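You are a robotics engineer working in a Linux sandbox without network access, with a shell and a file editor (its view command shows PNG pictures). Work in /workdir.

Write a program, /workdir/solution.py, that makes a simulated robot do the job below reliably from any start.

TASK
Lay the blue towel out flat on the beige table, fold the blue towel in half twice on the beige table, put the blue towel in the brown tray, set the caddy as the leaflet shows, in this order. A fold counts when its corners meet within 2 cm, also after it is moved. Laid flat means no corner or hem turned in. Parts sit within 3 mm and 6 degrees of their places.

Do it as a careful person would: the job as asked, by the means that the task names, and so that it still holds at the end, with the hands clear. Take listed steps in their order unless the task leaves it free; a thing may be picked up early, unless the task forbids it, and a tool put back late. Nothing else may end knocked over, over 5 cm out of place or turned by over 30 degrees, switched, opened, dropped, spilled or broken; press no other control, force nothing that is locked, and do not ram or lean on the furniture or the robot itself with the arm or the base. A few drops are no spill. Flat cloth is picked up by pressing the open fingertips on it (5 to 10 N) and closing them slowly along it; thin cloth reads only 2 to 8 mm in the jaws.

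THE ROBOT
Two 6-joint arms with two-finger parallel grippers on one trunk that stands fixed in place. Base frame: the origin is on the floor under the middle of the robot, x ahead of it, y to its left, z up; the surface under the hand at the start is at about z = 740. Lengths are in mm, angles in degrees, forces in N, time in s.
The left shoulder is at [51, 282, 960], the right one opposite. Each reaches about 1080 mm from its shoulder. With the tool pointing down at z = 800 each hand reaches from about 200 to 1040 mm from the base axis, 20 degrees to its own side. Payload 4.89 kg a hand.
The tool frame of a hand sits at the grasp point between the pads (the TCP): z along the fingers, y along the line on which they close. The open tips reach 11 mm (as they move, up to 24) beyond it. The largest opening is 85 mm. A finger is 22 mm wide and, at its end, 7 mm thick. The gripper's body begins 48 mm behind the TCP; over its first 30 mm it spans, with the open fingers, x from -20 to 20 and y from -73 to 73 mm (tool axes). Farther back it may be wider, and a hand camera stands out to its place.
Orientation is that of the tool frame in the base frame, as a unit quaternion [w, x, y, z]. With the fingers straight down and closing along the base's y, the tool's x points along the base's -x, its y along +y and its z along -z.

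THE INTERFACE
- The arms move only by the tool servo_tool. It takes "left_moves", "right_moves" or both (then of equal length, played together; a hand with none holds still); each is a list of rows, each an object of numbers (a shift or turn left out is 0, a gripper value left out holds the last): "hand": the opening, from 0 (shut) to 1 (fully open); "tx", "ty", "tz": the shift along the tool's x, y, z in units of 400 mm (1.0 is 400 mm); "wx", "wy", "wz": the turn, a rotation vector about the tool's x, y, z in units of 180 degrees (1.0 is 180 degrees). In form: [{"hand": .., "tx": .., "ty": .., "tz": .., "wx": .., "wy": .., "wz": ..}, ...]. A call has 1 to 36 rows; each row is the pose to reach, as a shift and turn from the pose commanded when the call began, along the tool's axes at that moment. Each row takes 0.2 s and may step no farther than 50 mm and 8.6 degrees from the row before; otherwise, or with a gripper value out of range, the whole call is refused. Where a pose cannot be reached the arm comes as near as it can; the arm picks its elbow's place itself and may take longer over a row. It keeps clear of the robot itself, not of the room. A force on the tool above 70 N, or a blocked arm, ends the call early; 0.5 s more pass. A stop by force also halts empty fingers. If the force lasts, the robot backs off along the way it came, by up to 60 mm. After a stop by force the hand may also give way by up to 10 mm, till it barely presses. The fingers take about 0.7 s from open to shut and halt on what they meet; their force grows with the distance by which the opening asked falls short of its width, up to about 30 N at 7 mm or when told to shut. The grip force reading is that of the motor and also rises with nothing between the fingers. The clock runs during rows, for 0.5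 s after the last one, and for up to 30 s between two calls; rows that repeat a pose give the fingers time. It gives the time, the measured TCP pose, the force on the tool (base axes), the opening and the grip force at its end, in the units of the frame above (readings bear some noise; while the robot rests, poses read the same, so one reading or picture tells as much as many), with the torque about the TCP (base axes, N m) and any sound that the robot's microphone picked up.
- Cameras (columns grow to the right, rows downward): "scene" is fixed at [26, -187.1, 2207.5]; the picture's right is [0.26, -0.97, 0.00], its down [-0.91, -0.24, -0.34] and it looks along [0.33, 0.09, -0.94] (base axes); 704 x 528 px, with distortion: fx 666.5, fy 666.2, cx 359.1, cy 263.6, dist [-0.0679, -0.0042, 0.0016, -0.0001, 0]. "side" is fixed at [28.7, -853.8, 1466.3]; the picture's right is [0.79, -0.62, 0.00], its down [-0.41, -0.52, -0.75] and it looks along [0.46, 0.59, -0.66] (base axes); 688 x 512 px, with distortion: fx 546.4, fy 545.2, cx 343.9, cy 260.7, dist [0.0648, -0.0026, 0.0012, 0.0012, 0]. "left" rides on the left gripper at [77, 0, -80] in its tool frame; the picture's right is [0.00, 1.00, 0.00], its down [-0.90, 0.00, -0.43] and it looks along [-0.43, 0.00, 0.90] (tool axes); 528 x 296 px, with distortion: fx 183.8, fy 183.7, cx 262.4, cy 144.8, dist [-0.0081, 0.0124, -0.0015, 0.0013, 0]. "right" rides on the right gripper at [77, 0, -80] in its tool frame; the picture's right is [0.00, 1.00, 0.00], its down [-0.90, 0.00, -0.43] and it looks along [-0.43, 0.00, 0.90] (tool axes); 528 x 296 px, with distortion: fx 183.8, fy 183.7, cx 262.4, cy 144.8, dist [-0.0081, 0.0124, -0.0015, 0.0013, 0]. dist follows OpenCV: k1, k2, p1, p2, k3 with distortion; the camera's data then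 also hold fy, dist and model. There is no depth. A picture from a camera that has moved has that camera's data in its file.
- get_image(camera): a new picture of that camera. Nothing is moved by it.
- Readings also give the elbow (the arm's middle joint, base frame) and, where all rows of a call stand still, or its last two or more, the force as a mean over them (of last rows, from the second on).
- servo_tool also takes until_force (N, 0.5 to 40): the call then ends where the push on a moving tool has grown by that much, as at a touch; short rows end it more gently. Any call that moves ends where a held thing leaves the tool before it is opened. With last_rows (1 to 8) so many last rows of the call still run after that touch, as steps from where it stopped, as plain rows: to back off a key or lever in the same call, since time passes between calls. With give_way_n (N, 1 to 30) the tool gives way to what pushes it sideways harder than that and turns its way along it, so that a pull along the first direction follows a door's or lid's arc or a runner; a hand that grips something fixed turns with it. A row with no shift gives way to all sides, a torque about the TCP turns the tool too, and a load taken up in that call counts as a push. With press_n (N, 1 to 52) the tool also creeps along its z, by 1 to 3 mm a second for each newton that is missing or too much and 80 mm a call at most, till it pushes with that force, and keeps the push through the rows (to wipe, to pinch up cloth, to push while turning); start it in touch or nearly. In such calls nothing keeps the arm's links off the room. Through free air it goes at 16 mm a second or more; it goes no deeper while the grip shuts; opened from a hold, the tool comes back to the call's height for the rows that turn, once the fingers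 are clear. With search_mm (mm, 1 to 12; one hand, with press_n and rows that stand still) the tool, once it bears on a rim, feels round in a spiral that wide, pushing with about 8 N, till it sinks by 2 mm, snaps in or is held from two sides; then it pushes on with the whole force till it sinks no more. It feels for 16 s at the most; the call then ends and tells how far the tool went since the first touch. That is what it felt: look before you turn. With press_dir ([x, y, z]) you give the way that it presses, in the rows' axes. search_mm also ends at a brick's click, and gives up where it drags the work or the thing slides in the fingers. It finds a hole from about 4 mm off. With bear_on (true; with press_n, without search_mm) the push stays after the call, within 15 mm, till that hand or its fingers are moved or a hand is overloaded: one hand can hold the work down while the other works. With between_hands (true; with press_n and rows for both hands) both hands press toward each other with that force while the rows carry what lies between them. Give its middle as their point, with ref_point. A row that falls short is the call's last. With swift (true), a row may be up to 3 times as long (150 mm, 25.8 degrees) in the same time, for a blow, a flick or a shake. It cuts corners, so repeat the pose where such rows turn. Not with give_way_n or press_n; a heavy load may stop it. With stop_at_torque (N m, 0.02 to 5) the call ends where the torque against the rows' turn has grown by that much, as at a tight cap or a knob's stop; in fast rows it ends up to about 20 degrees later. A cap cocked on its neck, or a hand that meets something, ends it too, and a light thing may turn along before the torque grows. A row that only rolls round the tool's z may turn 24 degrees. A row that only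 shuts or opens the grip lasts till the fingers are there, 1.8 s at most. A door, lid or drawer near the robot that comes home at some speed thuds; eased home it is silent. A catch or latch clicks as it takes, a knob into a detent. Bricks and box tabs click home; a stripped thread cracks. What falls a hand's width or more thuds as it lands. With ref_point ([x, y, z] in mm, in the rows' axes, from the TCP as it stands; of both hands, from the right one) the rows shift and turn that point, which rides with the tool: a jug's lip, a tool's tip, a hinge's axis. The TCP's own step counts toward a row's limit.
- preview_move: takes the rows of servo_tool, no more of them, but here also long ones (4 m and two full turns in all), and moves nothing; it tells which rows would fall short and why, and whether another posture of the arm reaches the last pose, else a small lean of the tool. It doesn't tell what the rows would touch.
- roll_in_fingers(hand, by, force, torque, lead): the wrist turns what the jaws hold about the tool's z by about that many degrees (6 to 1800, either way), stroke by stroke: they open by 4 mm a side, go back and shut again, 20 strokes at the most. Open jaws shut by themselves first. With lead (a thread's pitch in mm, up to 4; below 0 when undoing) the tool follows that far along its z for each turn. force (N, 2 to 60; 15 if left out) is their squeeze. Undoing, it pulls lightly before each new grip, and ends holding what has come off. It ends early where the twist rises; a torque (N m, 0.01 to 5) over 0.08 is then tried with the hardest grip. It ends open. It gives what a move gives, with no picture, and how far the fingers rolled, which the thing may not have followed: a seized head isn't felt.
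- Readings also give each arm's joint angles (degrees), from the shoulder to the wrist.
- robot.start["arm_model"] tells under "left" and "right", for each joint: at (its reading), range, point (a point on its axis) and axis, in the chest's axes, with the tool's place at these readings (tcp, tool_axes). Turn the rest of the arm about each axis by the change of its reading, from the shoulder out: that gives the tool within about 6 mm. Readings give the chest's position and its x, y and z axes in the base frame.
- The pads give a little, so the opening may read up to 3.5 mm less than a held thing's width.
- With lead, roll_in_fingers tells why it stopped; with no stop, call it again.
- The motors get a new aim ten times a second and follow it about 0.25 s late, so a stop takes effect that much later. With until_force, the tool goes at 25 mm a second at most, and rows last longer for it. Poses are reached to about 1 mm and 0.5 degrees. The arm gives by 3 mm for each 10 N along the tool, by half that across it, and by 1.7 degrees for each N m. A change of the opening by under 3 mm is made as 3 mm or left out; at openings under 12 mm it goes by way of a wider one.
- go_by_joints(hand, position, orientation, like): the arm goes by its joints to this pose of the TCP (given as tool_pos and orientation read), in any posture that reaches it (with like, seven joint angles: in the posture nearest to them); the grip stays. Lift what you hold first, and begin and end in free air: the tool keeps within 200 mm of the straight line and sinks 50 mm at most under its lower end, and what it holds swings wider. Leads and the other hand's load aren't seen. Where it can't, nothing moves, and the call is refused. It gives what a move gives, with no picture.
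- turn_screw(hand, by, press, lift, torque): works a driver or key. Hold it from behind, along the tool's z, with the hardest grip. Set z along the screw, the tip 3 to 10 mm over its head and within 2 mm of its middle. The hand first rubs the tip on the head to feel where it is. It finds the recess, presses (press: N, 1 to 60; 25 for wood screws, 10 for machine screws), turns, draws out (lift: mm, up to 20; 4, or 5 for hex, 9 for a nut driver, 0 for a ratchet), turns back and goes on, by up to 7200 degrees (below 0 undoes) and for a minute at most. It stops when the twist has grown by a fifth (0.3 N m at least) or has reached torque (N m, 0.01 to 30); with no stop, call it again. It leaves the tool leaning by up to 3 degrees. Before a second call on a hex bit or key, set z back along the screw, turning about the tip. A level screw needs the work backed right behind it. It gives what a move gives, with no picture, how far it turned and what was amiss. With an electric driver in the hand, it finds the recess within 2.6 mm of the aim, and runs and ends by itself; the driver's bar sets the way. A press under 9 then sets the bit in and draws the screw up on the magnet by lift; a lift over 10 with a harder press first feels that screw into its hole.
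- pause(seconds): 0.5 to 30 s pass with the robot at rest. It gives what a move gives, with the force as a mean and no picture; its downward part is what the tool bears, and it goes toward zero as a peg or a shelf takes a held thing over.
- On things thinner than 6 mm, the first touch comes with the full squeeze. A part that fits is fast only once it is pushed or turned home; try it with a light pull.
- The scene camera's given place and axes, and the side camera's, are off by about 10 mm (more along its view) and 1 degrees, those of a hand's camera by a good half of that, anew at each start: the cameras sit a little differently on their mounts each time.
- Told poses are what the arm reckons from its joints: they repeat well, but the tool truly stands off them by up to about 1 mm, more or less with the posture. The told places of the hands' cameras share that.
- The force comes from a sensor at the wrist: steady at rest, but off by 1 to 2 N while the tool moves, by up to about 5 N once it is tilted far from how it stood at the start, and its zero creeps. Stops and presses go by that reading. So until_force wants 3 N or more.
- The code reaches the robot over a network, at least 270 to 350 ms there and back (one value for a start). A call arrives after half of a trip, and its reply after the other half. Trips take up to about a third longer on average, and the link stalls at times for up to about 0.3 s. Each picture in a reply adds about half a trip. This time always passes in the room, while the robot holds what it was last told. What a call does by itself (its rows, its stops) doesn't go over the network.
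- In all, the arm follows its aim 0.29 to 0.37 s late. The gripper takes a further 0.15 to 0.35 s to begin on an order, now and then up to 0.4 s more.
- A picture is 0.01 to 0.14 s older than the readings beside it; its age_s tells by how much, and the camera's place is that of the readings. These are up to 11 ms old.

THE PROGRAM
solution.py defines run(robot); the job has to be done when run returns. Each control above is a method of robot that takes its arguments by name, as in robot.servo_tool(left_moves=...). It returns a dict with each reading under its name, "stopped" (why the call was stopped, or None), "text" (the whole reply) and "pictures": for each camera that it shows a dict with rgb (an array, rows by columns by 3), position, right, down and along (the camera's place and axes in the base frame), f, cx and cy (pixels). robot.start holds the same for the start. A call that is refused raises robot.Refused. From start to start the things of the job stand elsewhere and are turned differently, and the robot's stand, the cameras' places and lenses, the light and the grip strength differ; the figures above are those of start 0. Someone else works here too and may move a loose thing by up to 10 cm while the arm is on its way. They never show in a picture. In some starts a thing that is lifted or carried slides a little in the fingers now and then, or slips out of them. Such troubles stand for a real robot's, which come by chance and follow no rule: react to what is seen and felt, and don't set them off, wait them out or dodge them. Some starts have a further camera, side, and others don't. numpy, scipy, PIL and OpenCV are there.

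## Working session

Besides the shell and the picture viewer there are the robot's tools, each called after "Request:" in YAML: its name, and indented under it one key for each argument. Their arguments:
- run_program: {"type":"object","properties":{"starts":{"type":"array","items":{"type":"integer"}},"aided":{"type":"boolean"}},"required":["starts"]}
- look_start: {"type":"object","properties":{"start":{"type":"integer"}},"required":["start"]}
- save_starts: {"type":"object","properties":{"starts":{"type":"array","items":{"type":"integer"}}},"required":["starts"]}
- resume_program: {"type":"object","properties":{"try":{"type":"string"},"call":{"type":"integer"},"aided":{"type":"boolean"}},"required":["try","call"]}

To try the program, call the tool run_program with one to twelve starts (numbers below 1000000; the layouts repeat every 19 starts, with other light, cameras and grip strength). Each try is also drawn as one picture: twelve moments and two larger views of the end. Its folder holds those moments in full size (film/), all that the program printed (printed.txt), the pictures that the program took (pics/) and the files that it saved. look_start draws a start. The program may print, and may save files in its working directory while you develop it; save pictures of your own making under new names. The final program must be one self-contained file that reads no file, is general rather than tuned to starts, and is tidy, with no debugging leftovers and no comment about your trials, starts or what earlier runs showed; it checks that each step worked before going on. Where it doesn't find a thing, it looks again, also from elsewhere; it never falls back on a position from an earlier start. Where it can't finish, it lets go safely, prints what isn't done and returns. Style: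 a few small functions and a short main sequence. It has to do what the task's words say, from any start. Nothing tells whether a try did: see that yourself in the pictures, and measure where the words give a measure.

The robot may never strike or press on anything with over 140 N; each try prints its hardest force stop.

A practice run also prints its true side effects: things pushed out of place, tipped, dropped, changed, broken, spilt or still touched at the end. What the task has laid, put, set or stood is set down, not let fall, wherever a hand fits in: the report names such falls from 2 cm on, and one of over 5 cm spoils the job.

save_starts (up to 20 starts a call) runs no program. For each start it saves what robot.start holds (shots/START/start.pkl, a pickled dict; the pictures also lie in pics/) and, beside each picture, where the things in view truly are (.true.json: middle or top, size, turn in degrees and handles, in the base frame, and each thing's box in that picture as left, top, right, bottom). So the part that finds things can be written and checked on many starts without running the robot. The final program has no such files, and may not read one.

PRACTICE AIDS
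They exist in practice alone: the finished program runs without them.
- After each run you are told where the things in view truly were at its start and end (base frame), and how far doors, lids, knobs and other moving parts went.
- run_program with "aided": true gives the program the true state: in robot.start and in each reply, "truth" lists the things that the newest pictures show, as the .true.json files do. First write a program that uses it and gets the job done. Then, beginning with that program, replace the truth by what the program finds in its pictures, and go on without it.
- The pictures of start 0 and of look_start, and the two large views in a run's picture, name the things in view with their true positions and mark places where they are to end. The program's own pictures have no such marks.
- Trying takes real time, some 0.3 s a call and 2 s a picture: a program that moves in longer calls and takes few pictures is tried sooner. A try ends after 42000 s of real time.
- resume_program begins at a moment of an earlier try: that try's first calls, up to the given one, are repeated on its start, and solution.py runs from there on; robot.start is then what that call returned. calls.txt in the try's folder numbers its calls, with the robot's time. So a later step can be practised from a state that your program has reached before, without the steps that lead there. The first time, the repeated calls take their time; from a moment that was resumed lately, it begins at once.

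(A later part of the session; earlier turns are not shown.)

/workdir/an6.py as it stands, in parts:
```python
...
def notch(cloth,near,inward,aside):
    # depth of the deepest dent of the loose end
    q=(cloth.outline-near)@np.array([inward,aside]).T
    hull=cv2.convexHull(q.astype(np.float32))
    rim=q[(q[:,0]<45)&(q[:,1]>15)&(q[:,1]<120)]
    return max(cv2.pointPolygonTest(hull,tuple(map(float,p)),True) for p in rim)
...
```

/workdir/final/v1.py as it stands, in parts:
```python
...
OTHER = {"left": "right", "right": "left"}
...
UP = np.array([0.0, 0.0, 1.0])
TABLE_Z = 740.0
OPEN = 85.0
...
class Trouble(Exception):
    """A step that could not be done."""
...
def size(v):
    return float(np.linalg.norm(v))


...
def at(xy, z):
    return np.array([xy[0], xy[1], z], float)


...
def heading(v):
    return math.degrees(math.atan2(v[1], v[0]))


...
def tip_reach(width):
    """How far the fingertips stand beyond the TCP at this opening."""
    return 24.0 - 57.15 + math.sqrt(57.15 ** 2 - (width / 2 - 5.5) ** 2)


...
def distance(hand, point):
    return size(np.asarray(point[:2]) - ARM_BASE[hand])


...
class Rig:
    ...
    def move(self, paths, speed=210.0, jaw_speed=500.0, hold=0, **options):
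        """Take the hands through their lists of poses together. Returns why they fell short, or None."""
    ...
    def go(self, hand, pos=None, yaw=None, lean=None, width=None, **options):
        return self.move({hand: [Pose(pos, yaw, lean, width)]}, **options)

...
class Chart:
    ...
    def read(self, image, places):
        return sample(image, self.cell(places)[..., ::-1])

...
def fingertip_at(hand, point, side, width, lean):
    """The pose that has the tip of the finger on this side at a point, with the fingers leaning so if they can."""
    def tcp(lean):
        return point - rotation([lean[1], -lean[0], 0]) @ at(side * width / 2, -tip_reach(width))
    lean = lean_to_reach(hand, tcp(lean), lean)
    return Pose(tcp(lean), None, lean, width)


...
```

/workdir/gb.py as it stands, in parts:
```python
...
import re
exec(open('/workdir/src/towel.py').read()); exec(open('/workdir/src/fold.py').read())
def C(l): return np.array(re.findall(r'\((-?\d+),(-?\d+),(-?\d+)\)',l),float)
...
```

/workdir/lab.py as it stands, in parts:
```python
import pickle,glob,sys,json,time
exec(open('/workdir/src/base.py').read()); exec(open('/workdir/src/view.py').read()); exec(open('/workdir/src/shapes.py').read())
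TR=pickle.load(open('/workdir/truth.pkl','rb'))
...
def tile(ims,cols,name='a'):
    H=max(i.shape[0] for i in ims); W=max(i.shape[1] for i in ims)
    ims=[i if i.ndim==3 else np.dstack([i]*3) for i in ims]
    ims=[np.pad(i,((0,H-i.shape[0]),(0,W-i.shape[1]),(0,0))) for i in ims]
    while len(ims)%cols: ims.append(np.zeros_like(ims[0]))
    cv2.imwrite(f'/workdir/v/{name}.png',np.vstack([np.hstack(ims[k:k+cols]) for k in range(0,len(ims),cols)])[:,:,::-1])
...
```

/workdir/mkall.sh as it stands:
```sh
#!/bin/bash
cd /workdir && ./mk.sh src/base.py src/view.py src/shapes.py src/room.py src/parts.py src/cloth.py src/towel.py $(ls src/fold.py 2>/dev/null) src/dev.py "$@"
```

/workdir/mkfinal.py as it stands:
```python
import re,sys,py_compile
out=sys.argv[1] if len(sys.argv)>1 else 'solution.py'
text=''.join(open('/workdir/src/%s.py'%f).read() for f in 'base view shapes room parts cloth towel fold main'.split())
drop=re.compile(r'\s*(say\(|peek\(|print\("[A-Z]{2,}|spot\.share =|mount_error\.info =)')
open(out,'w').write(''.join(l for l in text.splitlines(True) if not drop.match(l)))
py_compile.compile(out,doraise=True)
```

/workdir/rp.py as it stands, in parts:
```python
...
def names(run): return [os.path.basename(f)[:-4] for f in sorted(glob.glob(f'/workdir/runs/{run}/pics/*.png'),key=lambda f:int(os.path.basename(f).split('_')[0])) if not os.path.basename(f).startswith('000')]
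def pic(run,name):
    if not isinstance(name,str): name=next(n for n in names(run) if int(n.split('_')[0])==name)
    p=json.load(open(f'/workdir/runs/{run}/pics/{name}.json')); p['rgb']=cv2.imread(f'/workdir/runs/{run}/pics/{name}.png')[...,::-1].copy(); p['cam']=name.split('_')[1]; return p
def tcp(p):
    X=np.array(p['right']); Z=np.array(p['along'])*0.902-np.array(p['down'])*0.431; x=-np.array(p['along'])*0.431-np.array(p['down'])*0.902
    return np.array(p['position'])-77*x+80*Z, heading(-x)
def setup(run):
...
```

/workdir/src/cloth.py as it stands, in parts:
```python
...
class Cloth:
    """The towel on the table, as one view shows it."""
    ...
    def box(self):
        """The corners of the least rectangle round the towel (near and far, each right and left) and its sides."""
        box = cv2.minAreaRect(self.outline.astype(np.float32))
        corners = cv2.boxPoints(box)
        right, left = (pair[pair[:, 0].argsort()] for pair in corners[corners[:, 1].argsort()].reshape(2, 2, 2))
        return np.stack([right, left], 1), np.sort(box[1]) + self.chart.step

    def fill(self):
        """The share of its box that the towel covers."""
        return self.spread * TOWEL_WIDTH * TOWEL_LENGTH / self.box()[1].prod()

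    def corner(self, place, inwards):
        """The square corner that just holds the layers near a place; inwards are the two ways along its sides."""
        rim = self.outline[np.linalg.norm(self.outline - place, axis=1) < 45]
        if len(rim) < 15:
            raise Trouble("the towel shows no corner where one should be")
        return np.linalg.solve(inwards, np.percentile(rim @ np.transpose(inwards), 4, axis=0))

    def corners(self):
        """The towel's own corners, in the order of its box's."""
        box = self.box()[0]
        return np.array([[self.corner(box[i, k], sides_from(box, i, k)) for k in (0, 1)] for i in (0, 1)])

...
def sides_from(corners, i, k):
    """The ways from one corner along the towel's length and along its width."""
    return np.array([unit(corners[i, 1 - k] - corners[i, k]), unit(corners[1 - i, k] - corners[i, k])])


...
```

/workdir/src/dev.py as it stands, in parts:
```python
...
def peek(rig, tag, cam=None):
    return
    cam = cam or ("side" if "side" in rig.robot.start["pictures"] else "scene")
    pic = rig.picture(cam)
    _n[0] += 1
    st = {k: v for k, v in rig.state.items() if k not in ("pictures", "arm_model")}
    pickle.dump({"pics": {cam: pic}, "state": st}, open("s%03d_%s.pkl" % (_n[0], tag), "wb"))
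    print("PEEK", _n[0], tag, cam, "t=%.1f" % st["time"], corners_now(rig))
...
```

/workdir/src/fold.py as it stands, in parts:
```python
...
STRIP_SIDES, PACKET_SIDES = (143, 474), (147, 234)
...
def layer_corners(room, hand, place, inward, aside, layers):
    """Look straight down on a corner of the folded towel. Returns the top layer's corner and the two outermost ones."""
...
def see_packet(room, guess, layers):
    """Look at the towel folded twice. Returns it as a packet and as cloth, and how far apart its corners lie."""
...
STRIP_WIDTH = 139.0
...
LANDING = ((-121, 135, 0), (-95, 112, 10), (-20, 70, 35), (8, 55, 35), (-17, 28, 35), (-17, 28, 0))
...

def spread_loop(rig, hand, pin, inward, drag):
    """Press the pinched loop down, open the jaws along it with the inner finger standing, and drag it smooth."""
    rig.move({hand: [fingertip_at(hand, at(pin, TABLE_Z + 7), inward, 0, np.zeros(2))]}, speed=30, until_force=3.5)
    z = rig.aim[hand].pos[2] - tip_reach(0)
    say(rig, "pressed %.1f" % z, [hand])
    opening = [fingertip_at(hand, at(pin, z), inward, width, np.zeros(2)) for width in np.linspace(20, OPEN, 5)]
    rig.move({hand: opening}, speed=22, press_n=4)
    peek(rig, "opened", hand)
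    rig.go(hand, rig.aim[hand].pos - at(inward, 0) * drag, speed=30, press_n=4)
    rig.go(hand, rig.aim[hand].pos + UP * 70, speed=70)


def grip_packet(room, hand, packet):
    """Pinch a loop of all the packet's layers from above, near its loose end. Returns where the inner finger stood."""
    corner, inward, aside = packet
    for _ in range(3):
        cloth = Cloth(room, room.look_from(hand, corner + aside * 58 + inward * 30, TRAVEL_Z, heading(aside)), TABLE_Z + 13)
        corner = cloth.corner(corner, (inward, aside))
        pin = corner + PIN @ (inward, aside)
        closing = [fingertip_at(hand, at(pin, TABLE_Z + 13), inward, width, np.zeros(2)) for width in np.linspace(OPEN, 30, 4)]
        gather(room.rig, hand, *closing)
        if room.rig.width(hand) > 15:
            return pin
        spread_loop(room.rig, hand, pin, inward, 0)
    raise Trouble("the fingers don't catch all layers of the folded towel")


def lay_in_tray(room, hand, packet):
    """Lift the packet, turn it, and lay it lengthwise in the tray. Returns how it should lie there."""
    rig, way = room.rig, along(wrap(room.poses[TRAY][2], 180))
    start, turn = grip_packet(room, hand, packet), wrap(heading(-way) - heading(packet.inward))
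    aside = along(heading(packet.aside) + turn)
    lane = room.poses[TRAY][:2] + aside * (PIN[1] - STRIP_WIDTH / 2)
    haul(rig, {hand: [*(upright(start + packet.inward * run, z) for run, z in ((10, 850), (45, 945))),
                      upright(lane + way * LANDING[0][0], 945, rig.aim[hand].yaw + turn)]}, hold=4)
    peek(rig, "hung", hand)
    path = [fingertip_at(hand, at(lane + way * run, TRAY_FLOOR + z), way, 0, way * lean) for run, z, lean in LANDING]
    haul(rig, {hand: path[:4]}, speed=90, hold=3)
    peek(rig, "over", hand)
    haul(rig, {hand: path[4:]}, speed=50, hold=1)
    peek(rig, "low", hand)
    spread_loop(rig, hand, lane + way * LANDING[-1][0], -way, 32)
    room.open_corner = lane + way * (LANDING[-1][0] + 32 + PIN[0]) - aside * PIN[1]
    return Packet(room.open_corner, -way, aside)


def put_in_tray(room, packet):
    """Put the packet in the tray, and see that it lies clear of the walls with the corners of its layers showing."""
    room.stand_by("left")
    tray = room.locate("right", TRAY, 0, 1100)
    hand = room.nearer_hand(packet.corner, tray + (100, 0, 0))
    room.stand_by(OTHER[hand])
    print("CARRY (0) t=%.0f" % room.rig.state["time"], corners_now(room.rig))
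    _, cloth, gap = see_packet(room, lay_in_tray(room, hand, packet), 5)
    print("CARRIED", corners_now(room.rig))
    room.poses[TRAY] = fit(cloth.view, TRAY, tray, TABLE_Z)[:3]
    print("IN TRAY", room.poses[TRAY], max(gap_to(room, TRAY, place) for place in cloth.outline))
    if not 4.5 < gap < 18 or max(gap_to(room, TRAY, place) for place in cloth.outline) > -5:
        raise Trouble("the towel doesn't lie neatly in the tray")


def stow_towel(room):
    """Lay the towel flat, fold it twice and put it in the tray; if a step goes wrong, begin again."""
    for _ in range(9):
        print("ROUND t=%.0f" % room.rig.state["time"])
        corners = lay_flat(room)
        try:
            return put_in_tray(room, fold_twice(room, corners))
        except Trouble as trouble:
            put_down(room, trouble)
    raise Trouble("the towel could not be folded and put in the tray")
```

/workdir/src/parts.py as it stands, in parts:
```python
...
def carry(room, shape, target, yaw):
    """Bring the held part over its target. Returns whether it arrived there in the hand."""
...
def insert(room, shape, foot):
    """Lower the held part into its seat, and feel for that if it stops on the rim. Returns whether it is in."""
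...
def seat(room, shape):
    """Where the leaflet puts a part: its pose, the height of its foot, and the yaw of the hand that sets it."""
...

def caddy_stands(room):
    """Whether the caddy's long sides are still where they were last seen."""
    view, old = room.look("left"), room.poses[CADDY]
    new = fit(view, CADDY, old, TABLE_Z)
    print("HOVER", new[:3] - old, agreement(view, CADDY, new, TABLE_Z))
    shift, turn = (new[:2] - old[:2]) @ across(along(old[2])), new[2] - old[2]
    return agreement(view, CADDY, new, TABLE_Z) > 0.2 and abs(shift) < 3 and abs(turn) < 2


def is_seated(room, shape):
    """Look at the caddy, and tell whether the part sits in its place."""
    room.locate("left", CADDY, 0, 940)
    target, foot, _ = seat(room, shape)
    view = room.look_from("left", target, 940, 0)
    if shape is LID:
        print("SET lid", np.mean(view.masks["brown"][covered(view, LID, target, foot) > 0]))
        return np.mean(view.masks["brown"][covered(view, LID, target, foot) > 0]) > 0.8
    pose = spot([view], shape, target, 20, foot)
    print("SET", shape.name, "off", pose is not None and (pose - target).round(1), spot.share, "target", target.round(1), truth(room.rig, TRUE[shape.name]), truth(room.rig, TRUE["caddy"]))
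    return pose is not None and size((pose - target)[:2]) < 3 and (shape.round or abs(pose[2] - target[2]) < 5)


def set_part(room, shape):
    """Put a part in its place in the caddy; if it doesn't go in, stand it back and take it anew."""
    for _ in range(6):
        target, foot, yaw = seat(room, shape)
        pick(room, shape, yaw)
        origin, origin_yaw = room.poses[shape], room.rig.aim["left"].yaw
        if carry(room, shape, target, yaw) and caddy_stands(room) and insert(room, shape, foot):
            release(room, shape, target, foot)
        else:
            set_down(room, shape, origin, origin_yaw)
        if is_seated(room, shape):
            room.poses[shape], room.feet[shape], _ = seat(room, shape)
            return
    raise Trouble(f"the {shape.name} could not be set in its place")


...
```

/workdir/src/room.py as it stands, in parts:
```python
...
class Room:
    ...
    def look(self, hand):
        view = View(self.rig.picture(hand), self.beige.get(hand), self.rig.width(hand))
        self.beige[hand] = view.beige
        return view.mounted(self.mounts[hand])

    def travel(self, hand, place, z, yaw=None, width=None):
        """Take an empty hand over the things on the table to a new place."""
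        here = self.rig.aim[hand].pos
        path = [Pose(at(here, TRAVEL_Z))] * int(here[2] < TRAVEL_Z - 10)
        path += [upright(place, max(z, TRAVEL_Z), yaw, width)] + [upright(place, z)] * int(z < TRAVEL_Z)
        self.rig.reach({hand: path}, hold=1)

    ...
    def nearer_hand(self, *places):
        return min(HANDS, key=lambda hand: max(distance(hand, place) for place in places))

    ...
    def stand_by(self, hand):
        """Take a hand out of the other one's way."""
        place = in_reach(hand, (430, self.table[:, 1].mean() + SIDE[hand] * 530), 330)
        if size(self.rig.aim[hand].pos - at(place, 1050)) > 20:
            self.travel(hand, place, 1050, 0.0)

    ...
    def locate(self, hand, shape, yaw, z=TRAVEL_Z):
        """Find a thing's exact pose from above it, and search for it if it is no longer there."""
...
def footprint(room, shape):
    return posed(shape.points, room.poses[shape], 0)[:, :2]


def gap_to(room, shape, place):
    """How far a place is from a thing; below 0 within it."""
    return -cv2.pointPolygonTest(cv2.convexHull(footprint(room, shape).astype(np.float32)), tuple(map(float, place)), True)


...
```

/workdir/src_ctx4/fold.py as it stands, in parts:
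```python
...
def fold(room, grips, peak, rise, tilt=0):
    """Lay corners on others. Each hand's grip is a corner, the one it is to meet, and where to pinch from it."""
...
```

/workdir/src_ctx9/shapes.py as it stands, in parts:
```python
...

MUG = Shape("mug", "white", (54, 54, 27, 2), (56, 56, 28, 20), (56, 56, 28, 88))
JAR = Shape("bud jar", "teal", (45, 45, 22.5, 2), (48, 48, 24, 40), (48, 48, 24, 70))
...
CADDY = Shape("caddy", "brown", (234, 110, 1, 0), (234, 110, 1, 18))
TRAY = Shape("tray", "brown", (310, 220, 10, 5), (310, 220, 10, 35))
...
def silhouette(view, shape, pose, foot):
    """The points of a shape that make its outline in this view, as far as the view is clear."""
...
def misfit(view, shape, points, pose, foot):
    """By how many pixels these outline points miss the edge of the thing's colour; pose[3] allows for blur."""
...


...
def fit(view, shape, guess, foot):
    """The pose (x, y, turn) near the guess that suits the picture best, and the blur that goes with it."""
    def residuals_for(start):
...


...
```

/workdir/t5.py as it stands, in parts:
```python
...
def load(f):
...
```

```bash
cd /workdir && cp -r src src_ctx10 && python3 - <<'EOF'
import re
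p='src/parts.py'; s=open(p).read()
a=s.index('def caddy_stands'); b=s.index('def is_seated')
s=s[:a]+'''def caddy_stands(room):
    """Whether the caddy's outline is still where it was last seen."""
    view, pose = room.look("left"), np.r_[room.poses[CADDY], 0]
    gaps = misfit(view, CADDY, silhouette(view, CADDY, pose, TABLE_Z), pose, TABLE_Z)
    print("HOVER", np.sum(np.abs(gaps) < 3), len(gaps))
    return np.sum(np.abs(gaps) < 3) > 0.6 * len(gaps)


'''+s[b:]
s=s.replace('''    for _ in range(6):
        target, foot, yaw = seat(room, shape)''','''    for attempt in range(6):
        target, foot, yaw = seat(room, shape)''')
s=s.replace('if carry(room, shape, target, yaw) and caddy_stands(room) and insert(room, shape, foot):','if carry(room, shape, target, yaw) and (attempt > 1 or caddy_stands(room)) and insert(room, shape, foot):')
open(p,'w').write(s)
p='src/shapes.py'; s=open(p).read()
s=s.replace('(56, 56, 28, 20), (56, 56, 28, 88))','(56, 56, 28, 20), (56, 56, 28, 90.5))'); open(p,'w').write(s)
p='src/cloth.py'; s=open(p).read()
s=s.replace('''    def corner(self, place, inwards):''','''    def notch(self):
        """How deep the deepest notch of the outline is."""
        return -min(gap_to_hull(self.outline, place) for place in self.outline)

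    def corner(self, place, inwards):''')
open(p,'w').write(s)
p='src/room.py'; s=open(p).read()
s=s.replace('''def gap_to(room, shape, place):
    """How far a place is from a thing; below 0 within it."""
    return -cv2.pointPolygonTest(cv2.convexHull(footprint(room, shape).astype(np.float32)), tuple(map(float, place)), True)
''','''def gap_to_hull(places, place):
    """How far a place is from the hull of some others; below 0 within it."""
    return -cv2.pointPolygonTest(cv2.convexHull(places.astype(np.float32)), tuple(map(float, place)), True)


def gap_to(room, shape, place):
    return gap_to_hull(footprint(room, shape), place)
''')
open(p,'w').write(s)
p='src/fold.py'; s=open(p).read()
a=s.index('def spread_loop'); b=s.index('def grip_packet')
s=s[:a]+'''def spread_loop(rig, hand, pin, inward, width=0, drag=0):
    """Press the fingertips down at a loop of the packet, open them with the inner one standing, and drag it on."""
    rig.move({hand: [fingertip_at(hand, at(pin, TABLE_Z + 7), inward, width, np.zeros(2))]}, speed=30, until_force=3.5)
    z = rig.aim[hand].pos[2] - tip_reach(width)
    say(rig, "pressed %.1f" % z, [hand])
    opening = [fingertip_at(hand, at(pin, z), inward, wider, np.zeros(2)) for wider in np.linspace(max(width, 20), OPEN, 5)]
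    rig.move({hand: opening}, speed=22, press_n=4)
    peek(rig, "opened", hand)
    rig.go(hand, rig.aim[hand].pos - at(inward, 0) * drag, speed=30, press_n=4)
    rig.go(hand, rig.aim[hand].pos + UP * 70, speed=70)


'''+s[b:]
s=s.replace('spread_loop(room.rig, hand, pin, inward, 0)','spread_loop(room.rig, hand, pin, inward)')
s=s.replace('spread_loop(rig, hand, lane + way * LANDING[-1][0], -way, 32)','spread_loop(rig, hand, lane + way * LANDING[-1][0], -way, drag=32)')
a=s.index('def put_in_tray'); b=s.index('def stow_towel')
s=s[:a]+'''def see_in_tray(room, guess):
    """See that the packet lies clear of the walls, with no layer tucked under. Returns it, and the length that it lacks."""
    packet, cloth, gap = see_packet(room, guess, 5)
    room.poses[TRAY] = fit(cloth.view, TRAY, room.poses[TRAY], TABLE_Z)[:3]
    print("IN TRAY", room.poses[TRAY], max(gap_to(room, TRAY, place) for place in cloth.outline), cloth.notch(), corners_now(room.rig))
    if not 4.5 < gap < 18 or cloth.notch() > 13 or max(gap_to(room, TRAY, place) for place in cloth.outline) > -5:
        raise Trouble("the towel doesn't lie neatly in the tray")
    return packet, PACKET_SIDES[1] - cloth.box()[1][1]


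def smooth_hump(room, hand, packet, lack):
    """Stand the fingertips on both slopes of a hump near the packet's loose end, and open them by what it lacks."""
    corner, inward, aside = packet
    width = OPEN - lack - 9
    pin = corner + inward * (width + 26) + aside * STRIP_WIDTH / 2
    room.travel(hand, pin - inward * width / 2, 840, heading(aside), width)
    spread_loop(room.rig, hand, pin, inward, width)
    return packet._replace(corner=corner - inward * lack)


def put_in_tray(room, packet):
    """Put the packet in the tray, and smooth it there if a hump is left."""
    room.stand_by("left")
    hand = room.nearer_hand(packet.corner, room.locate("right", TRAY, 0, 1100) + (100, 0, 0))
    room.stand_by(OTHER[hand])
    print("CARRY (0) t=%.0f" % room.rig.state["time"], corners_now(room.rig))
    packet, lack = see_in_tray(room, lay_in_tray(room, hand, packet))
    if lack > 6:
        room.stand_by(OTHER[hand])
        see_in_tray(room, smooth_hump(room, hand, packet, lack))


'''+s[b:]
open(p,'w').write(s)
EOF
cat > an10.py <<'EOF'
from rp import *
S=pickle.load(open('v/tray.pkl','rb'))
for s in sorted(S,key=lambda s:s['true']):
    if s['name'] not in ('(0)','(f)','(35, 15, 20)') and s['true']<21: continue
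    room=types.SimpleNamespace(zone=s['zone'],table=s['table'])
    A=Cloth(room,s['va'],756); t=time.time(); n=A.notch()
    print('%-13s %-12s true %3.0f'%(s['run'],s['name'],s['true']),A.box()[1].round(),'notch %.1f'%n,'%.2fs'%(time.time()-t))
ims=[]
for k in (118,125):
    run='034_start%d'%k; ns=names(run); tb=setup(run)['table']
    i=[i for i,n in enumerate(ns) if n.endswith('right') and abs(tcp(pic(run,n))[0][2]-835)<3][0]
    va,vb=view(run,ns[i-1]),view(run,ns[i]); ims+=[cv2.resize(v.rgb,None,fx=1.6,fy=1.6,interpolation=cv2.INTER_CUBIC) for v in (va,vb)]
    room=types.SimpleNamespace(zone=tb.mean(0)-(160,0),table=tb,look_from=lambda *a:vb,rig=None)
    corners_now=lambda r:''
    A=Cloth(room,va,756); cs=A.corners(); idx=min(np.ndindex(2,2),key=lambda i:size(cs[i]-vb.origin[:2])); ways=sorted(sides_from(cs,*idx),key=lambda w:-abs(w[0]))
    cand=[(size(cs[j]+ways_[1]*68+ways_[0]*8-vb.tcp[:2]),j,ways_) for j in np.ndindex(2,2) for ways_ in [sorted(sides_from(cs,*j),key=lambda w:-abs(w[0]))]]
    _,idx,ways=min(cand,key=lambda c:c[0])
    print(k,ns[i],A.box()[1],A.fill(),A.notch(),spatial.distance.pdist(layer_corners(room,'right',cs[idx],*ways,5)).max())
tile(ims,2)
EOF
python3 an10.py
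```

```text
030_start104  (0)          true  10 [154. 227.] notch 6.7 0.01s
030_start111  (0)          true  10 [151. 236.] notch 5.7 0.01s
030_start109  (0)          true  11 [149. 239.] notch 7.5 0.01s
029_start76   (35, 15, 20) true  12 [147. 236.] notch 5.3 0.01s
030_start99   (0)          true  12 [155. 215.] notch 8.4 0.01s
029_start87   (35, 15, 20) true  12 [156. 222.] notch 9.3 0.01s
030_start113  (0)          true  12 [149. 243.] notch 7.0 0.01s
030_start110  (0)          true  12 [157. 212.] notch 8.3 0.01s
030_start101  (0)          true  13 [152. 235.] notch 6.6 0.01s
034_start114  (f)          true  14 [149. 231.] notch 6.3 0.01s
034_start115  (f)          true  14 [149. 243.] notch 6.2 0.01s
034_start117  (f)          true  14 [151. 230.] notch 7.1 0.01s
034_start118  (f)          true  14 [151. 237.] notch 8.9 0.01s
034_start119  (f)          true  14 [148. 244.] notch 6.8 0.01s
034_start120  (f)          true  14 [153. 234.] notch 8.6 0.01s
034_start121  (f)          true  14 [151. 251.] notch 5.1 0.01s
034_start122  (f)          true  14 [149. 237.] notch 8.6 0.01s
034_start123  (f)          true  14 [149. 219.] notch 8.1 0.01s
034_start124  (f)          true  14 [150. 235.] notch 6.0 0.01s
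034_start125  (f)          true  14 [158. 218.] notch 8.2 0.01s
030_start107  (0)          true  14 [150. 238.] notch 6.1 0.01s
029_start94   (35, 15, 20) true  15 [152. 244.] notch 12.2 0.01s
030_start96   (0)          true  16 [153. 224.] notch 7.9 0.01s
030_start112  (0)          true  16 [159. 216.] notch 10.0 0.01s
030_start108  (0)          true  17 [154. 232.] notch 5.4 0.01s
029_start79   (35, 15, 0)  true  23 [160. 200.] notch 17.3 0.01s
029_start78   (35, 0, 0)   true  38 [152. 234.] notch 6.9 0.01s
029_start83   (20, 30, 0)  true  46 [156. 198.] notch 9.2 0.01s
029_start79   (35, 15, 20) true  46 [160. 196.] notch 9.2 0.01s
029_start80   (0, 25, 30)  true  56 [155. 221.] notch 15.2 0.01s
029_start87   (0, 25, 30)  true  63 [163. 196.] notch 10.9 0.01s
034_start116  (f)          true  66 [150. 222.] notch 15.6 0.01s
029_start88   (0, 25, 0)   true  73 [164. 208.] notch 8.2 0.01s
029_start76   (35, 0, 0)   true  94 [159. 207.] notch 8.2 0.01sTraceback (most recent call last):
  File "/workdir/an10.py", line 18, in <module>
    print(k,ns[i],A.box()[1],A.fill(),A.notch(),spatial.distance.pdist(layer_corners(room,'right',cs[idx],*ways,5)).max())
                                                                       ~~~~~~~~~~~~~^^^^^^^^^^^^^^^^^^^^^^^^^^^^^^
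  File "<string>", line 41, in layer_corners
NameError: name 'corners_now' is not defined
```

View /workdir/v/a.png

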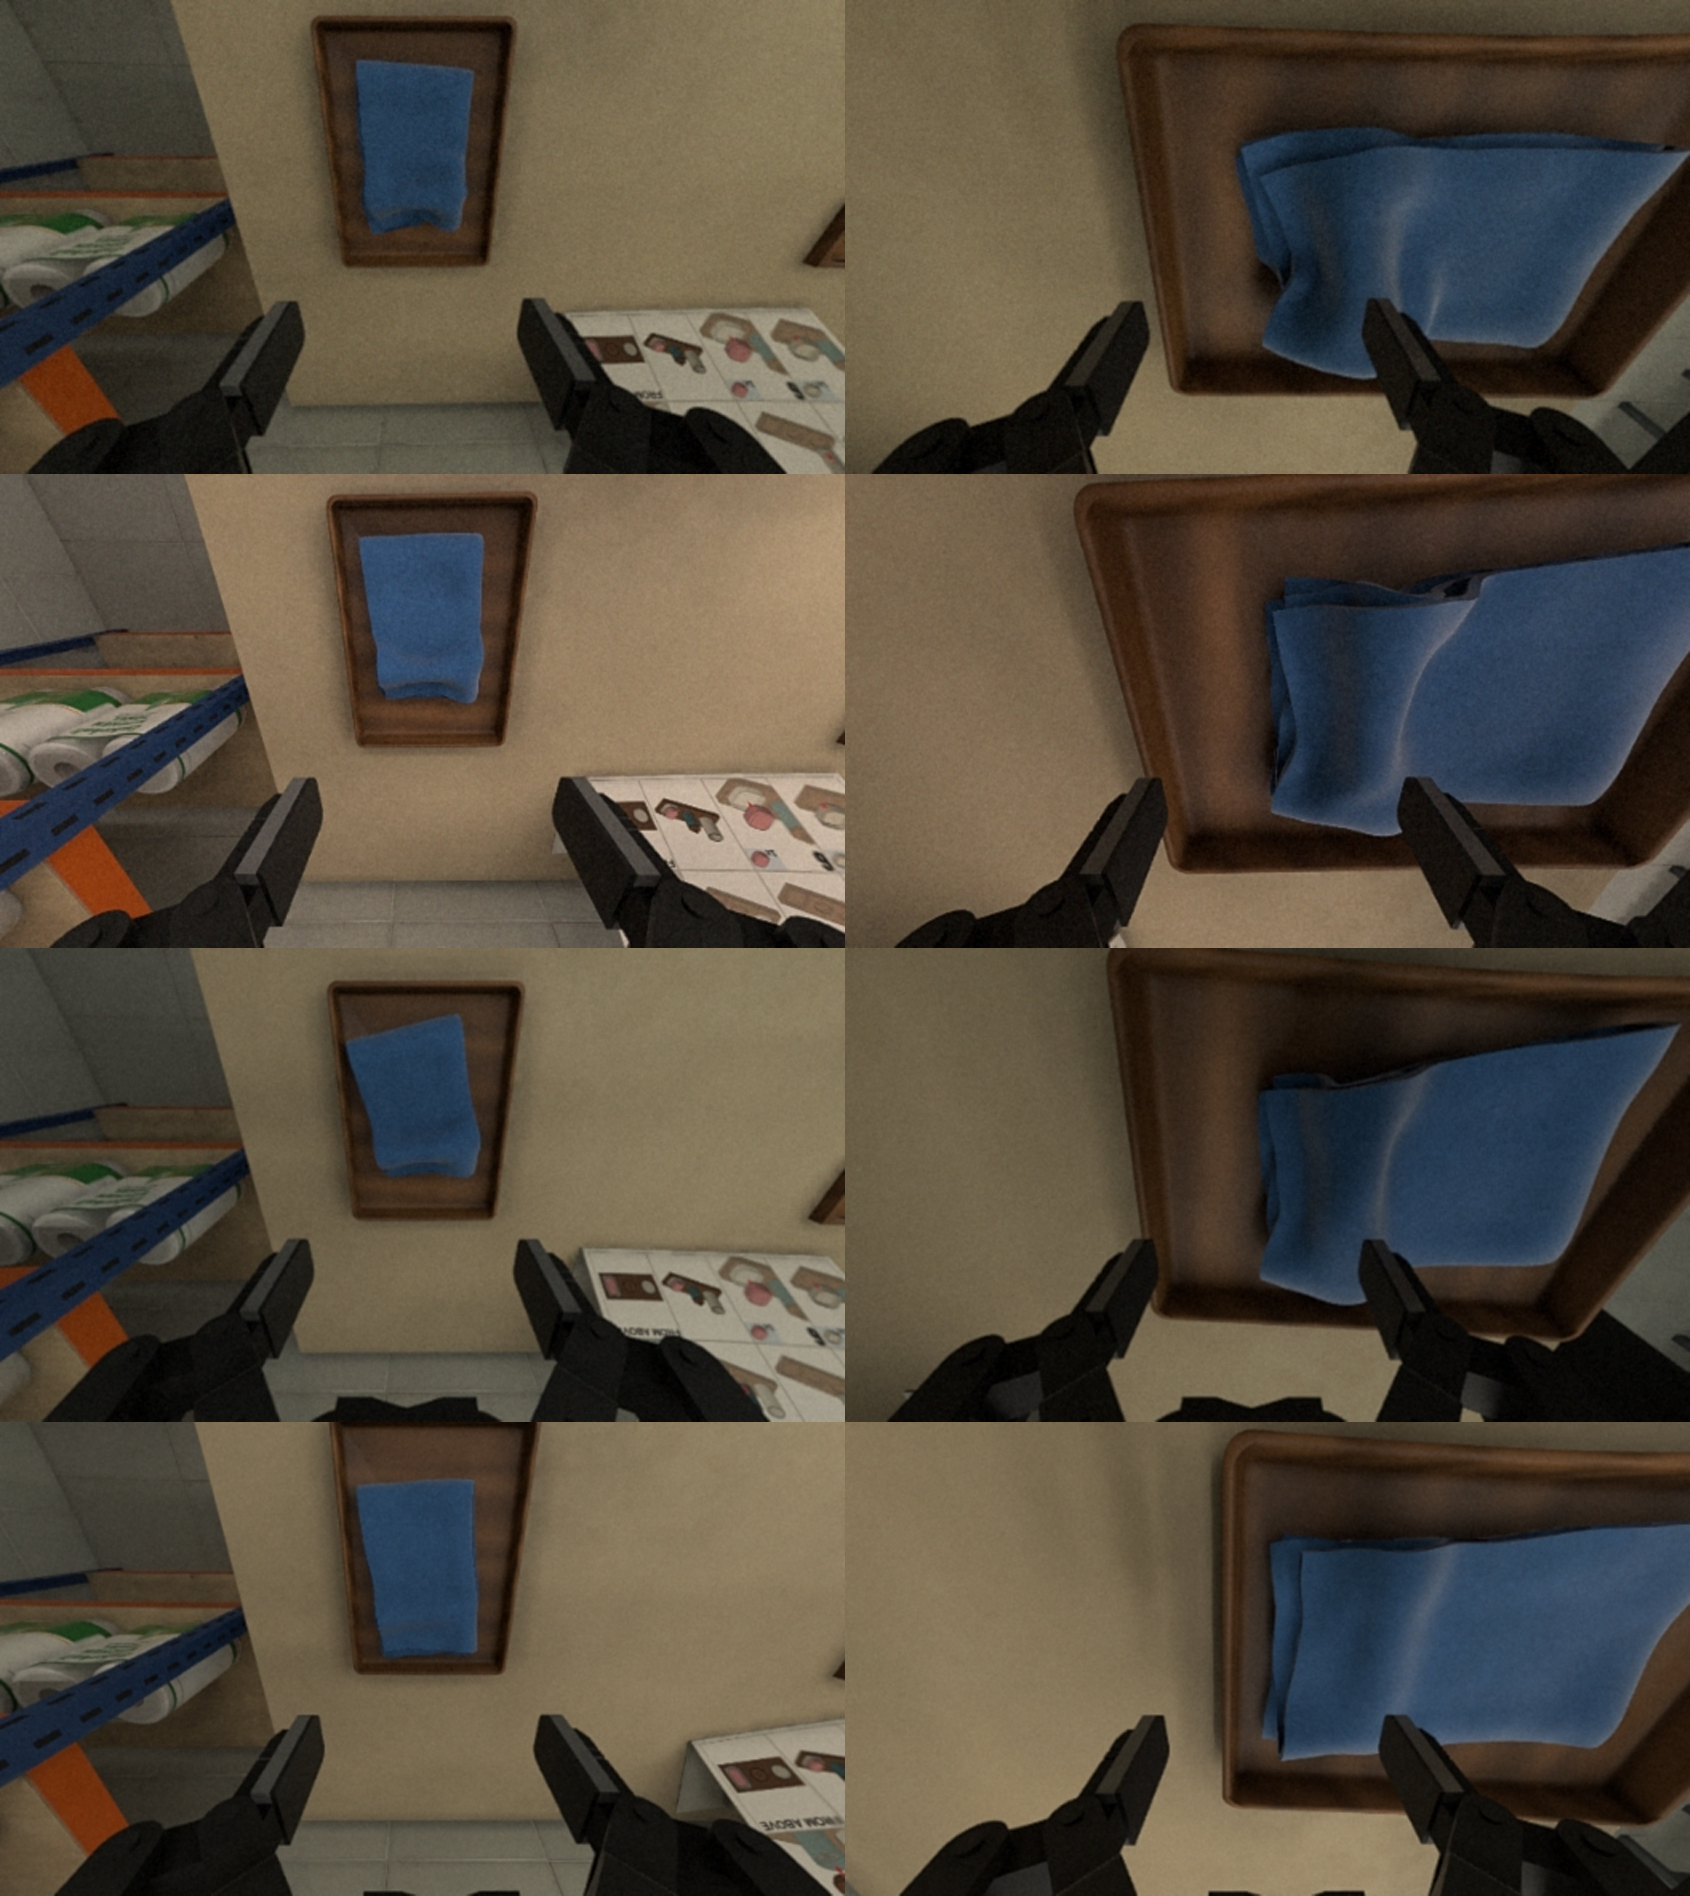

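```bash
cd /workdir && sed -i "s/    corners_now=lambda r:''/    import rp; rp.corners_now=lambda r:''/" an10.py && python3 an10.py | tail -4
```

```text
LAYERS 5 right seen [[603.6, -14.7], [608.9, -13.0], [593.0, -4.0]] in [[-0.999, -0.046], [0.052, -0.999]] 
118 450_right [156.33 220.44] 0.8982659810279594 8.544633477187066 18.298484709630653
LAYERS 5 right seen [[649.2, -491.7], [667.3, -486.6], [664.6, -489.3]] in [[-1.0, -0.027], [-0.018, 1.0]] 
125 446_right [162.11 216.54] 0.8745684580344986 12.997927791490781 18.874225904582218
```

View /workdir/v/a.png

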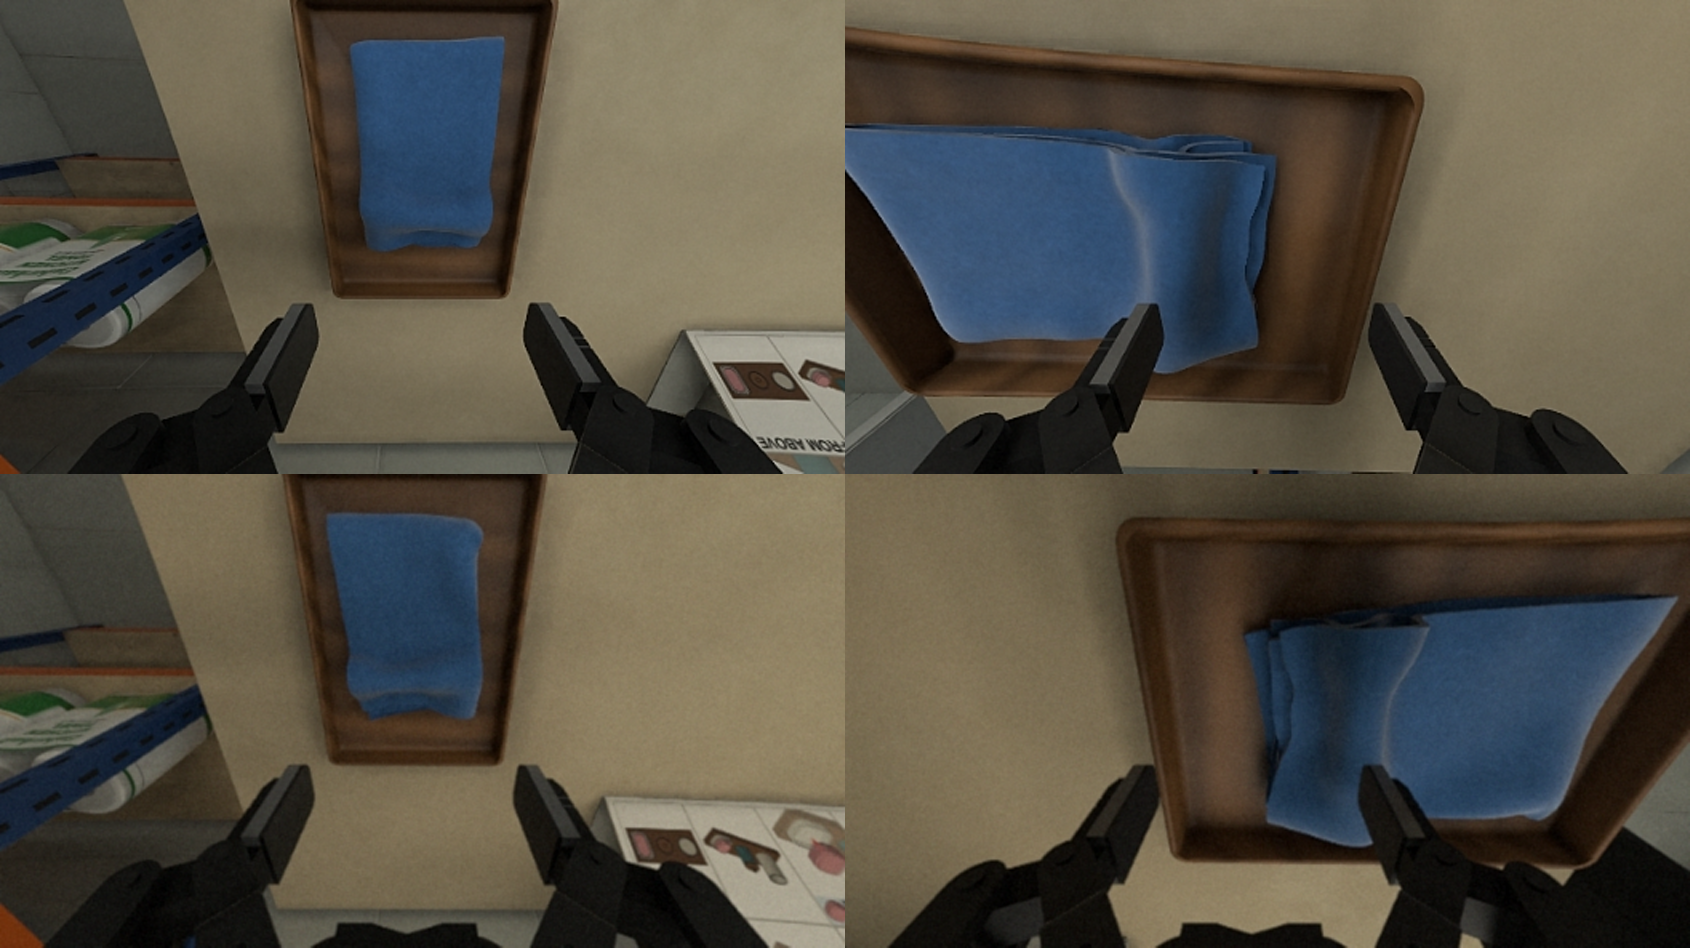

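```bash
cd /workdir && python3 - <<'EOF'
p='src/fold.py'; s=open(p).read()
a=s.index('def see_in_tray'); b=s.index('def stow_towel')
s=s[:a]+'''def is_tucked(cloth, gap):
    """Whether a lower layer is turned under: it then leaves a notch, or doesn't show beside the top one."""
    return cloth.notch() > 13 or gap < 4.5


def smooth_hump(room, hand, packet, lack):
    """Stand the fingertips on both slopes of a hump near the packet's loose end, and open them by the length it lacks."""
    corner, inward, aside = packet
    width = OPEN - lack - 9
    pin = corner + inward * (width + 31) + aside * STRIP_WIDTH / 2
    room.stand_by(OTHER[hand])
    room.travel(hand, pin - inward * width / 2, 840, heading(aside), width)
    spread_loop(room.rig, hand, pin, inward, width)
    return packet._replace(corner=corner - inward * lack)


def put_in_tray(room, packet):
    """Put the packet in the tray and smooth it. It must lie clear of the walls, with its corners together."""
    room.stand_by("left")
    tray = room.locate("right", TRAY, 0, 1100)
    hand = room.nearer_hand(packet.corner, tray + (100, 0, 0))
    room.stand_by(OTHER[hand])
    print("CARRY (0) t=%.0f" % room.rig.state["time"], corners_now(room.rig))
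    packet, cloth, gap = see_packet(room, lay_in_tray(room, hand, packet), 5)
    lack = PACKET_SIDES[1] - cloth.box()[1][1]
    if lack > 6 and not is_tucked(cloth, gap):
        _, cloth, gap = see_packet(room, smooth_hump(room, hand, packet, lack), 5)
    print("CARRIED", corners_now(room.rig))
    room.poses[TRAY] = fit(cloth.view, TRAY, tray, TABLE_Z)[:3]
    if gap > 18 or is_tucked(cloth, gap) or max(gap_to(room, TRAY, place) for place in cloth.outline) > -5:
        raise Trouble("the towel doesn't lie neatly in the tray")


'''+s[b:]
open(p,'w').write(s)
EOF
python3 mkfinal.py solution.py && python3 lint.py solution.py; diff final/v1.py solution.py; cat m2.py; sed -n 1,200p mock.py
```

```text
undefined set()
342c342
< MUG = Shape("mug", "white", (54, 54, 27, 2), (56, 56, 28, 20), (56, 56, 28, 88))
---
> MUG = Shape("mug", "white", (54, 54, 27, 2), (56, 56, 28, 20), (56, 56, 28, 90.5))
554a555,559
> def gap_to_hull(places, place):
>     """How far a place is from the hull of some others; below 0 within it."""
>     return -cv2.pointPolygonTest(cv2.convexHull(places.astype(np.float32)), tuple(map(float, place)), True)
> 
> 
556,557c561
<     """How far a place is from a thing; below 0 within it."""
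<     return -cv2.pointPolygonTest(cv2.convexHull(footprint(room, shape).astype(np.float32)), tuple(map(float, place)), True)
---
>     return gap_to_hull(footprint(room, shape), place)
779,783c783,786
<     """Whether the caddy's long sides are still where they were last seen."""
<     view, old = room.look("left"), room.poses[CADDY]
<     new = fit(view, CADDY, old, TABLE_Z)
<     shift, turn = (new[:2] - old[:2]) @ across(along(old[2])), new[2] - old[2]
<     return agreement(view, CADDY, new, TABLE_Z) > 0.2 and abs(shift) < 3 and abs(turn) < 2
---
>     """Whether the caddy's outline is still where it was last seen."""
>     view, pose = room.look("left"), np.r_[room.poses[CADDY], 0]
>     gaps = misfit(view, CADDY, silhouette(view, CADDY, pose, TABLE_Z), pose, TABLE_Z)
>     return np.sum(np.abs(gaps) < 3) > 0.6 * len(gaps)
799c802
<     for _ in range(6):
---
>     for attempt in range(6):
803c806
<         if carry(room, shape, target, yaw) and caddy_stands(room) and insert(room, shape, foot):
---
>         if carry(room, shape, target, yaw) and (attempt > 1 or caddy_stands(room)) and insert(room, shape, foot):
873a877,880
>     def notch(self):
>         """How deep the deepest notch of the outline is."""
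>         return -min(gap_to_hull(self.outline, place) for place in self.outline)
> 
1358,1362c1365,1369
< def spread_loop(rig, hand, pin, inward, drag):
<     """Press the pinched loop down, open the jaws along it with the inner finger standing, and drag it smooth."""
<     rig.move({hand: [fingertip_at(hand, at(pin, TABLE_Z + 7), inward, 0, np.zeros(2))]}, speed=30, until_force=3.5)
<     z = rig.aim[hand].pos[2] - tip_reach(0)
<     opening = [fingertip_at(hand, at(pin, z), inward, width, np.zeros(2)) for width in np.linspace(20, OPEN, 5)]
---
> def spread_loop(rig, hand, pin, inward, width=0, drag=0):
>     """Press the fingertips down at a loop of the packet, open them with the inner one standing, and drag it on."""
>     rig.move({hand: [fingertip_at(hand, at(pin, TABLE_Z + 7), inward, width, np.zeros(2))]}, speed=30, until_force=3.5)
>     z = rig.aim[hand].pos[2] - tip_reach(width)
>     opening = [fingertip_at(hand, at(pin, z), inward, wider, np.zeros(2)) for wider in np.linspace(max(width, 20), OPEN, 5)]
1379c1386
<         spread_loop(room.rig, hand, pin, inward, 0)
---
>         spread_loop(room.rig, hand, pin, inward)
1394c1401
<     spread_loop(rig, hand, lane + way * LANDING[-1][0], -way, 32)
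---
>     spread_loop(rig, hand, lane + way * LANDING[-1][0], -way, drag=32)
1398a1406,1421
> def is_tucked(cloth, gap):
>     """Whether a lower layer is turned under: it then leaves a notch, or doesn't show beside the top one."""
>     return cloth.notch() > 13 or gap < 4.5
> 
> 
> def smooth_hump(room, hand, packet, lack):
>     """Stand the fingertips on both slopes of a hump near the packet's loose end, and open them by the length it lacks."""
>     corner, inward, aside = packet
>     width = OPEN - lack - 9
>     pin = corner + inward * (width + 31) + aside * STRIP_WIDTH / 2
>     room.stand_by(OTHER[hand])
>     room.travel(hand, pin - inward * width / 2, 840, heading(aside), width)
>     spread_loop(room.rig, hand, pin, inward, width)
>     return packet._replace(corner=corner - inward * lack)
> 
> 
1400c1423
<     """Put the packet in the tray, and see that it lies clear of the walls with the corners of its layers showing."""
---
>     """Put the packet in the tray and smooth it. It must lie clear of the walls, with its corners together."""
1405c1428,1431
<     _, cloth, gap = see_packet(room, lay_in_tray(room, hand, packet), 5)
---
>     packet, cloth, gap = see_packet(room, lay_in_tray(room, hand, packet), 5)
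>     lack = PACKET_SIDES[1] - cloth.box()[1][1]
>     if lack > 6 and not is_tucked(cloth, gap):
>         _, cloth, gap = see_packet(room, smooth_hump(room, hand, packet, lack), 5)
1407c1433
<     if not 4.5 < gap < 18 or max(gap_to(room, TRAY, place) for place in cloth.outline) > -5:
---
>     if gap > 18 or is_tucked(cloth, gap) or max(gap_to(room, TRAY, place) for place in cloth.outline) > -5:
room.table=room.table
try: stow_towel(room)
except Trouble as e: print(e,file=out)
leave(room)
# kinematic mock: checks rows, renders a rectangle of towel whose size follows the stage
import os,sys,pickle,copy as cp,numpy as np,cv2
os.makedirs('/tmp/mock',exist_ok=True); os.chdir('/tmp/mock')
out=sys.stdout
exec(open('/workdir/solution.py').read())
TRUE = {"mug": "tooth mug", "bud jar": "bud jar", "jar lid": "jar lid", "soap dish": "guest soap dish", "soap": "pink guest soap", "caddy": "basin caddy", "tray": "towel tray"}
K=int(sys.argv[1]); S=pickle.load(open(f'/workdir/shots/{K}/start.pkl','rb')); T=pickle.load(open('/workdir/truth.pkl','rb'))[K]
class Mock:
    class Refused(Exception): pass
    def __init__(s): s.start=S; s.st={k:cp.deepcopy(v) for k,v in S.items() if k!='pictures'}; s.st['stopped']=None; s.rect=None; s.n=0; s.thick=5
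    def R(s,h): return Rotation.from_quat(np.roll(s.st[h+'_orientation'],-1))
    def servo_tool(s,left_moves=None,right_moves=None,**o):
        if left_moves and right_moves: assert len(left_moves)==len(right_moves)
        s.st['stopped']=None
        for h,rows in (('left',left_moves),('right',right_moves)):
            if not rows: continue
            assert 1<=len(rows)<=36
            p,r=np.zeros(3),Rotation.identity(); P,R=np.array(s.st[h+'_tool_pos']),s.R(h)
            for w in rows:
                q,t=np.array([w['tx'],w['ty'],w['tz']])*400,Rotation.from_rotvec(np.array([w['wx'],w['wy'],w['wz']])*np.pi)
                assert size(q-p)<=50 and np.degrees((r.inv()*t).magnitude())<=8.6,('row',q-p,np.degrees((r.inv()*t).magnitude())); p,r=q,t
                z=(R*r).as_matrix()[:,2]; pos=P+R.apply(p); lean=unit(z[:2])*np.degrees(np.arccos(min(1,-z[2])))
                if distance(h,pos-242*z)<272: print('NEAR',h,pos.round(),lean.round(),file=out)
                if 'until_force' in o and pos[2]<(768 if robot.thick<70 else 760): s.st['stopped']='force on the tool changed'; break
            s.st[h+'_tool_pos']=P+R.apply(p); s.st[h+'_orientation']=np.roll((R*r).as_quat(),1); s.st[h+'_gripper_width']=max(w['hand']*85,s.thick); s.st[h+'_grasp_force']=25
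            s.st['time']+=0.2*len(rows)/(1+bool(left_moves and right_moves))
        s.st['time']+=0.8
        return dict(s.st,text='')
    def get_image(s,camera):
        p=dict(S['pictures'][camera])
        if camera in HANDS:
            R=s.R(camera); p.update(position=s.st[camera+'_tool_pos']+R.apply([77,0,-80]),right=R.apply([0,1,0]),down=R.apply([-0.902,0,-0.431]),along=R.apply([-0.431,0,0.902]))
            v=View(p,np.zeros(2)); H,W=p['rgb'].shape[:2]; xy=v.on_level(np.indices((W,H)).T.reshape(-1,2),745).reshape(H,W,2)
            im=np.zeros((H,W,3))+(200,180,140)
            im[(np.abs(xy-room.poses[TRAY][:2])<(160,115)).all(-1)]=(130,95,65)
            im[(np.abs(xy-s.rect[0])<np.array(s.rect[1])/2).all(-1)]=(60,115,180); p['rgb']=(im+np.random.randn(H,W,3)).astype(np.uint8)
        s.st['time']+=0.5
        return dict(s.st,pictures={camera:p})
robot=Mock(); room=Room(robot); tc=np.array(T['towel tray']['centre'][:2])+(160,380)
room.table=np.array([tc-(355,645),tc+(355,645)])
for sh in (CADDY,TRAY,*PARTS):
    t=T[TRUE[sh.name]]; room.poses[sh]=np.array([*t['centre'][:2],t['yaw']+90*(sh is TRAY)])
room.zone=Z=towel_zone(room)
for k,sh in enumerate(PARTS): room.poses[sh]=np.array([Z[0],Z[1]+420+40*k,0])
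robot.rect=(Z,(270,454))
_lay=lay_edges
def lay_edges(rig,spots,z,lean):
    _lay(rig,spots,z,lean); h=[*spots][-1]; place,way=spots[h]
    if z<757: robot.rect=(Z-(67,0),(136,454))
    elif z>777: robot.rect=(room.poses[TRAY][:2],(235,136))
_sw=turn_over
def turn_over(room,turns,edge,lean):
    t=[*turns.values()][0]
    robot.rect=(Z-(67,0),(136,454)) if edge is HEM else (t.corner+t.aside*68-t.way*115,(136,230))
    return _sw(room,turns,edge,lean)
_sl=spread_loop
def spread_loop(rig,hand,pin,inward,floor):
    _sl(rig,hand,pin,inward,floor); robot.rect=(room.poses[TRAY][:2]+(8,0),(230,136)); robot.thick=5
_gp=grip_packet
def grip_packet(*a):
    robot.thick=17; return _gp(*a)
room.locate=lambda hand,shape,yaw,z=900:(room.look_from(hand,room.poses[shape],z,yaw),room.poses[shape])[1]
exec(open('/workdir/'+sys.argv[2]).read())
print('t',robot.st['time'],file=out)
```

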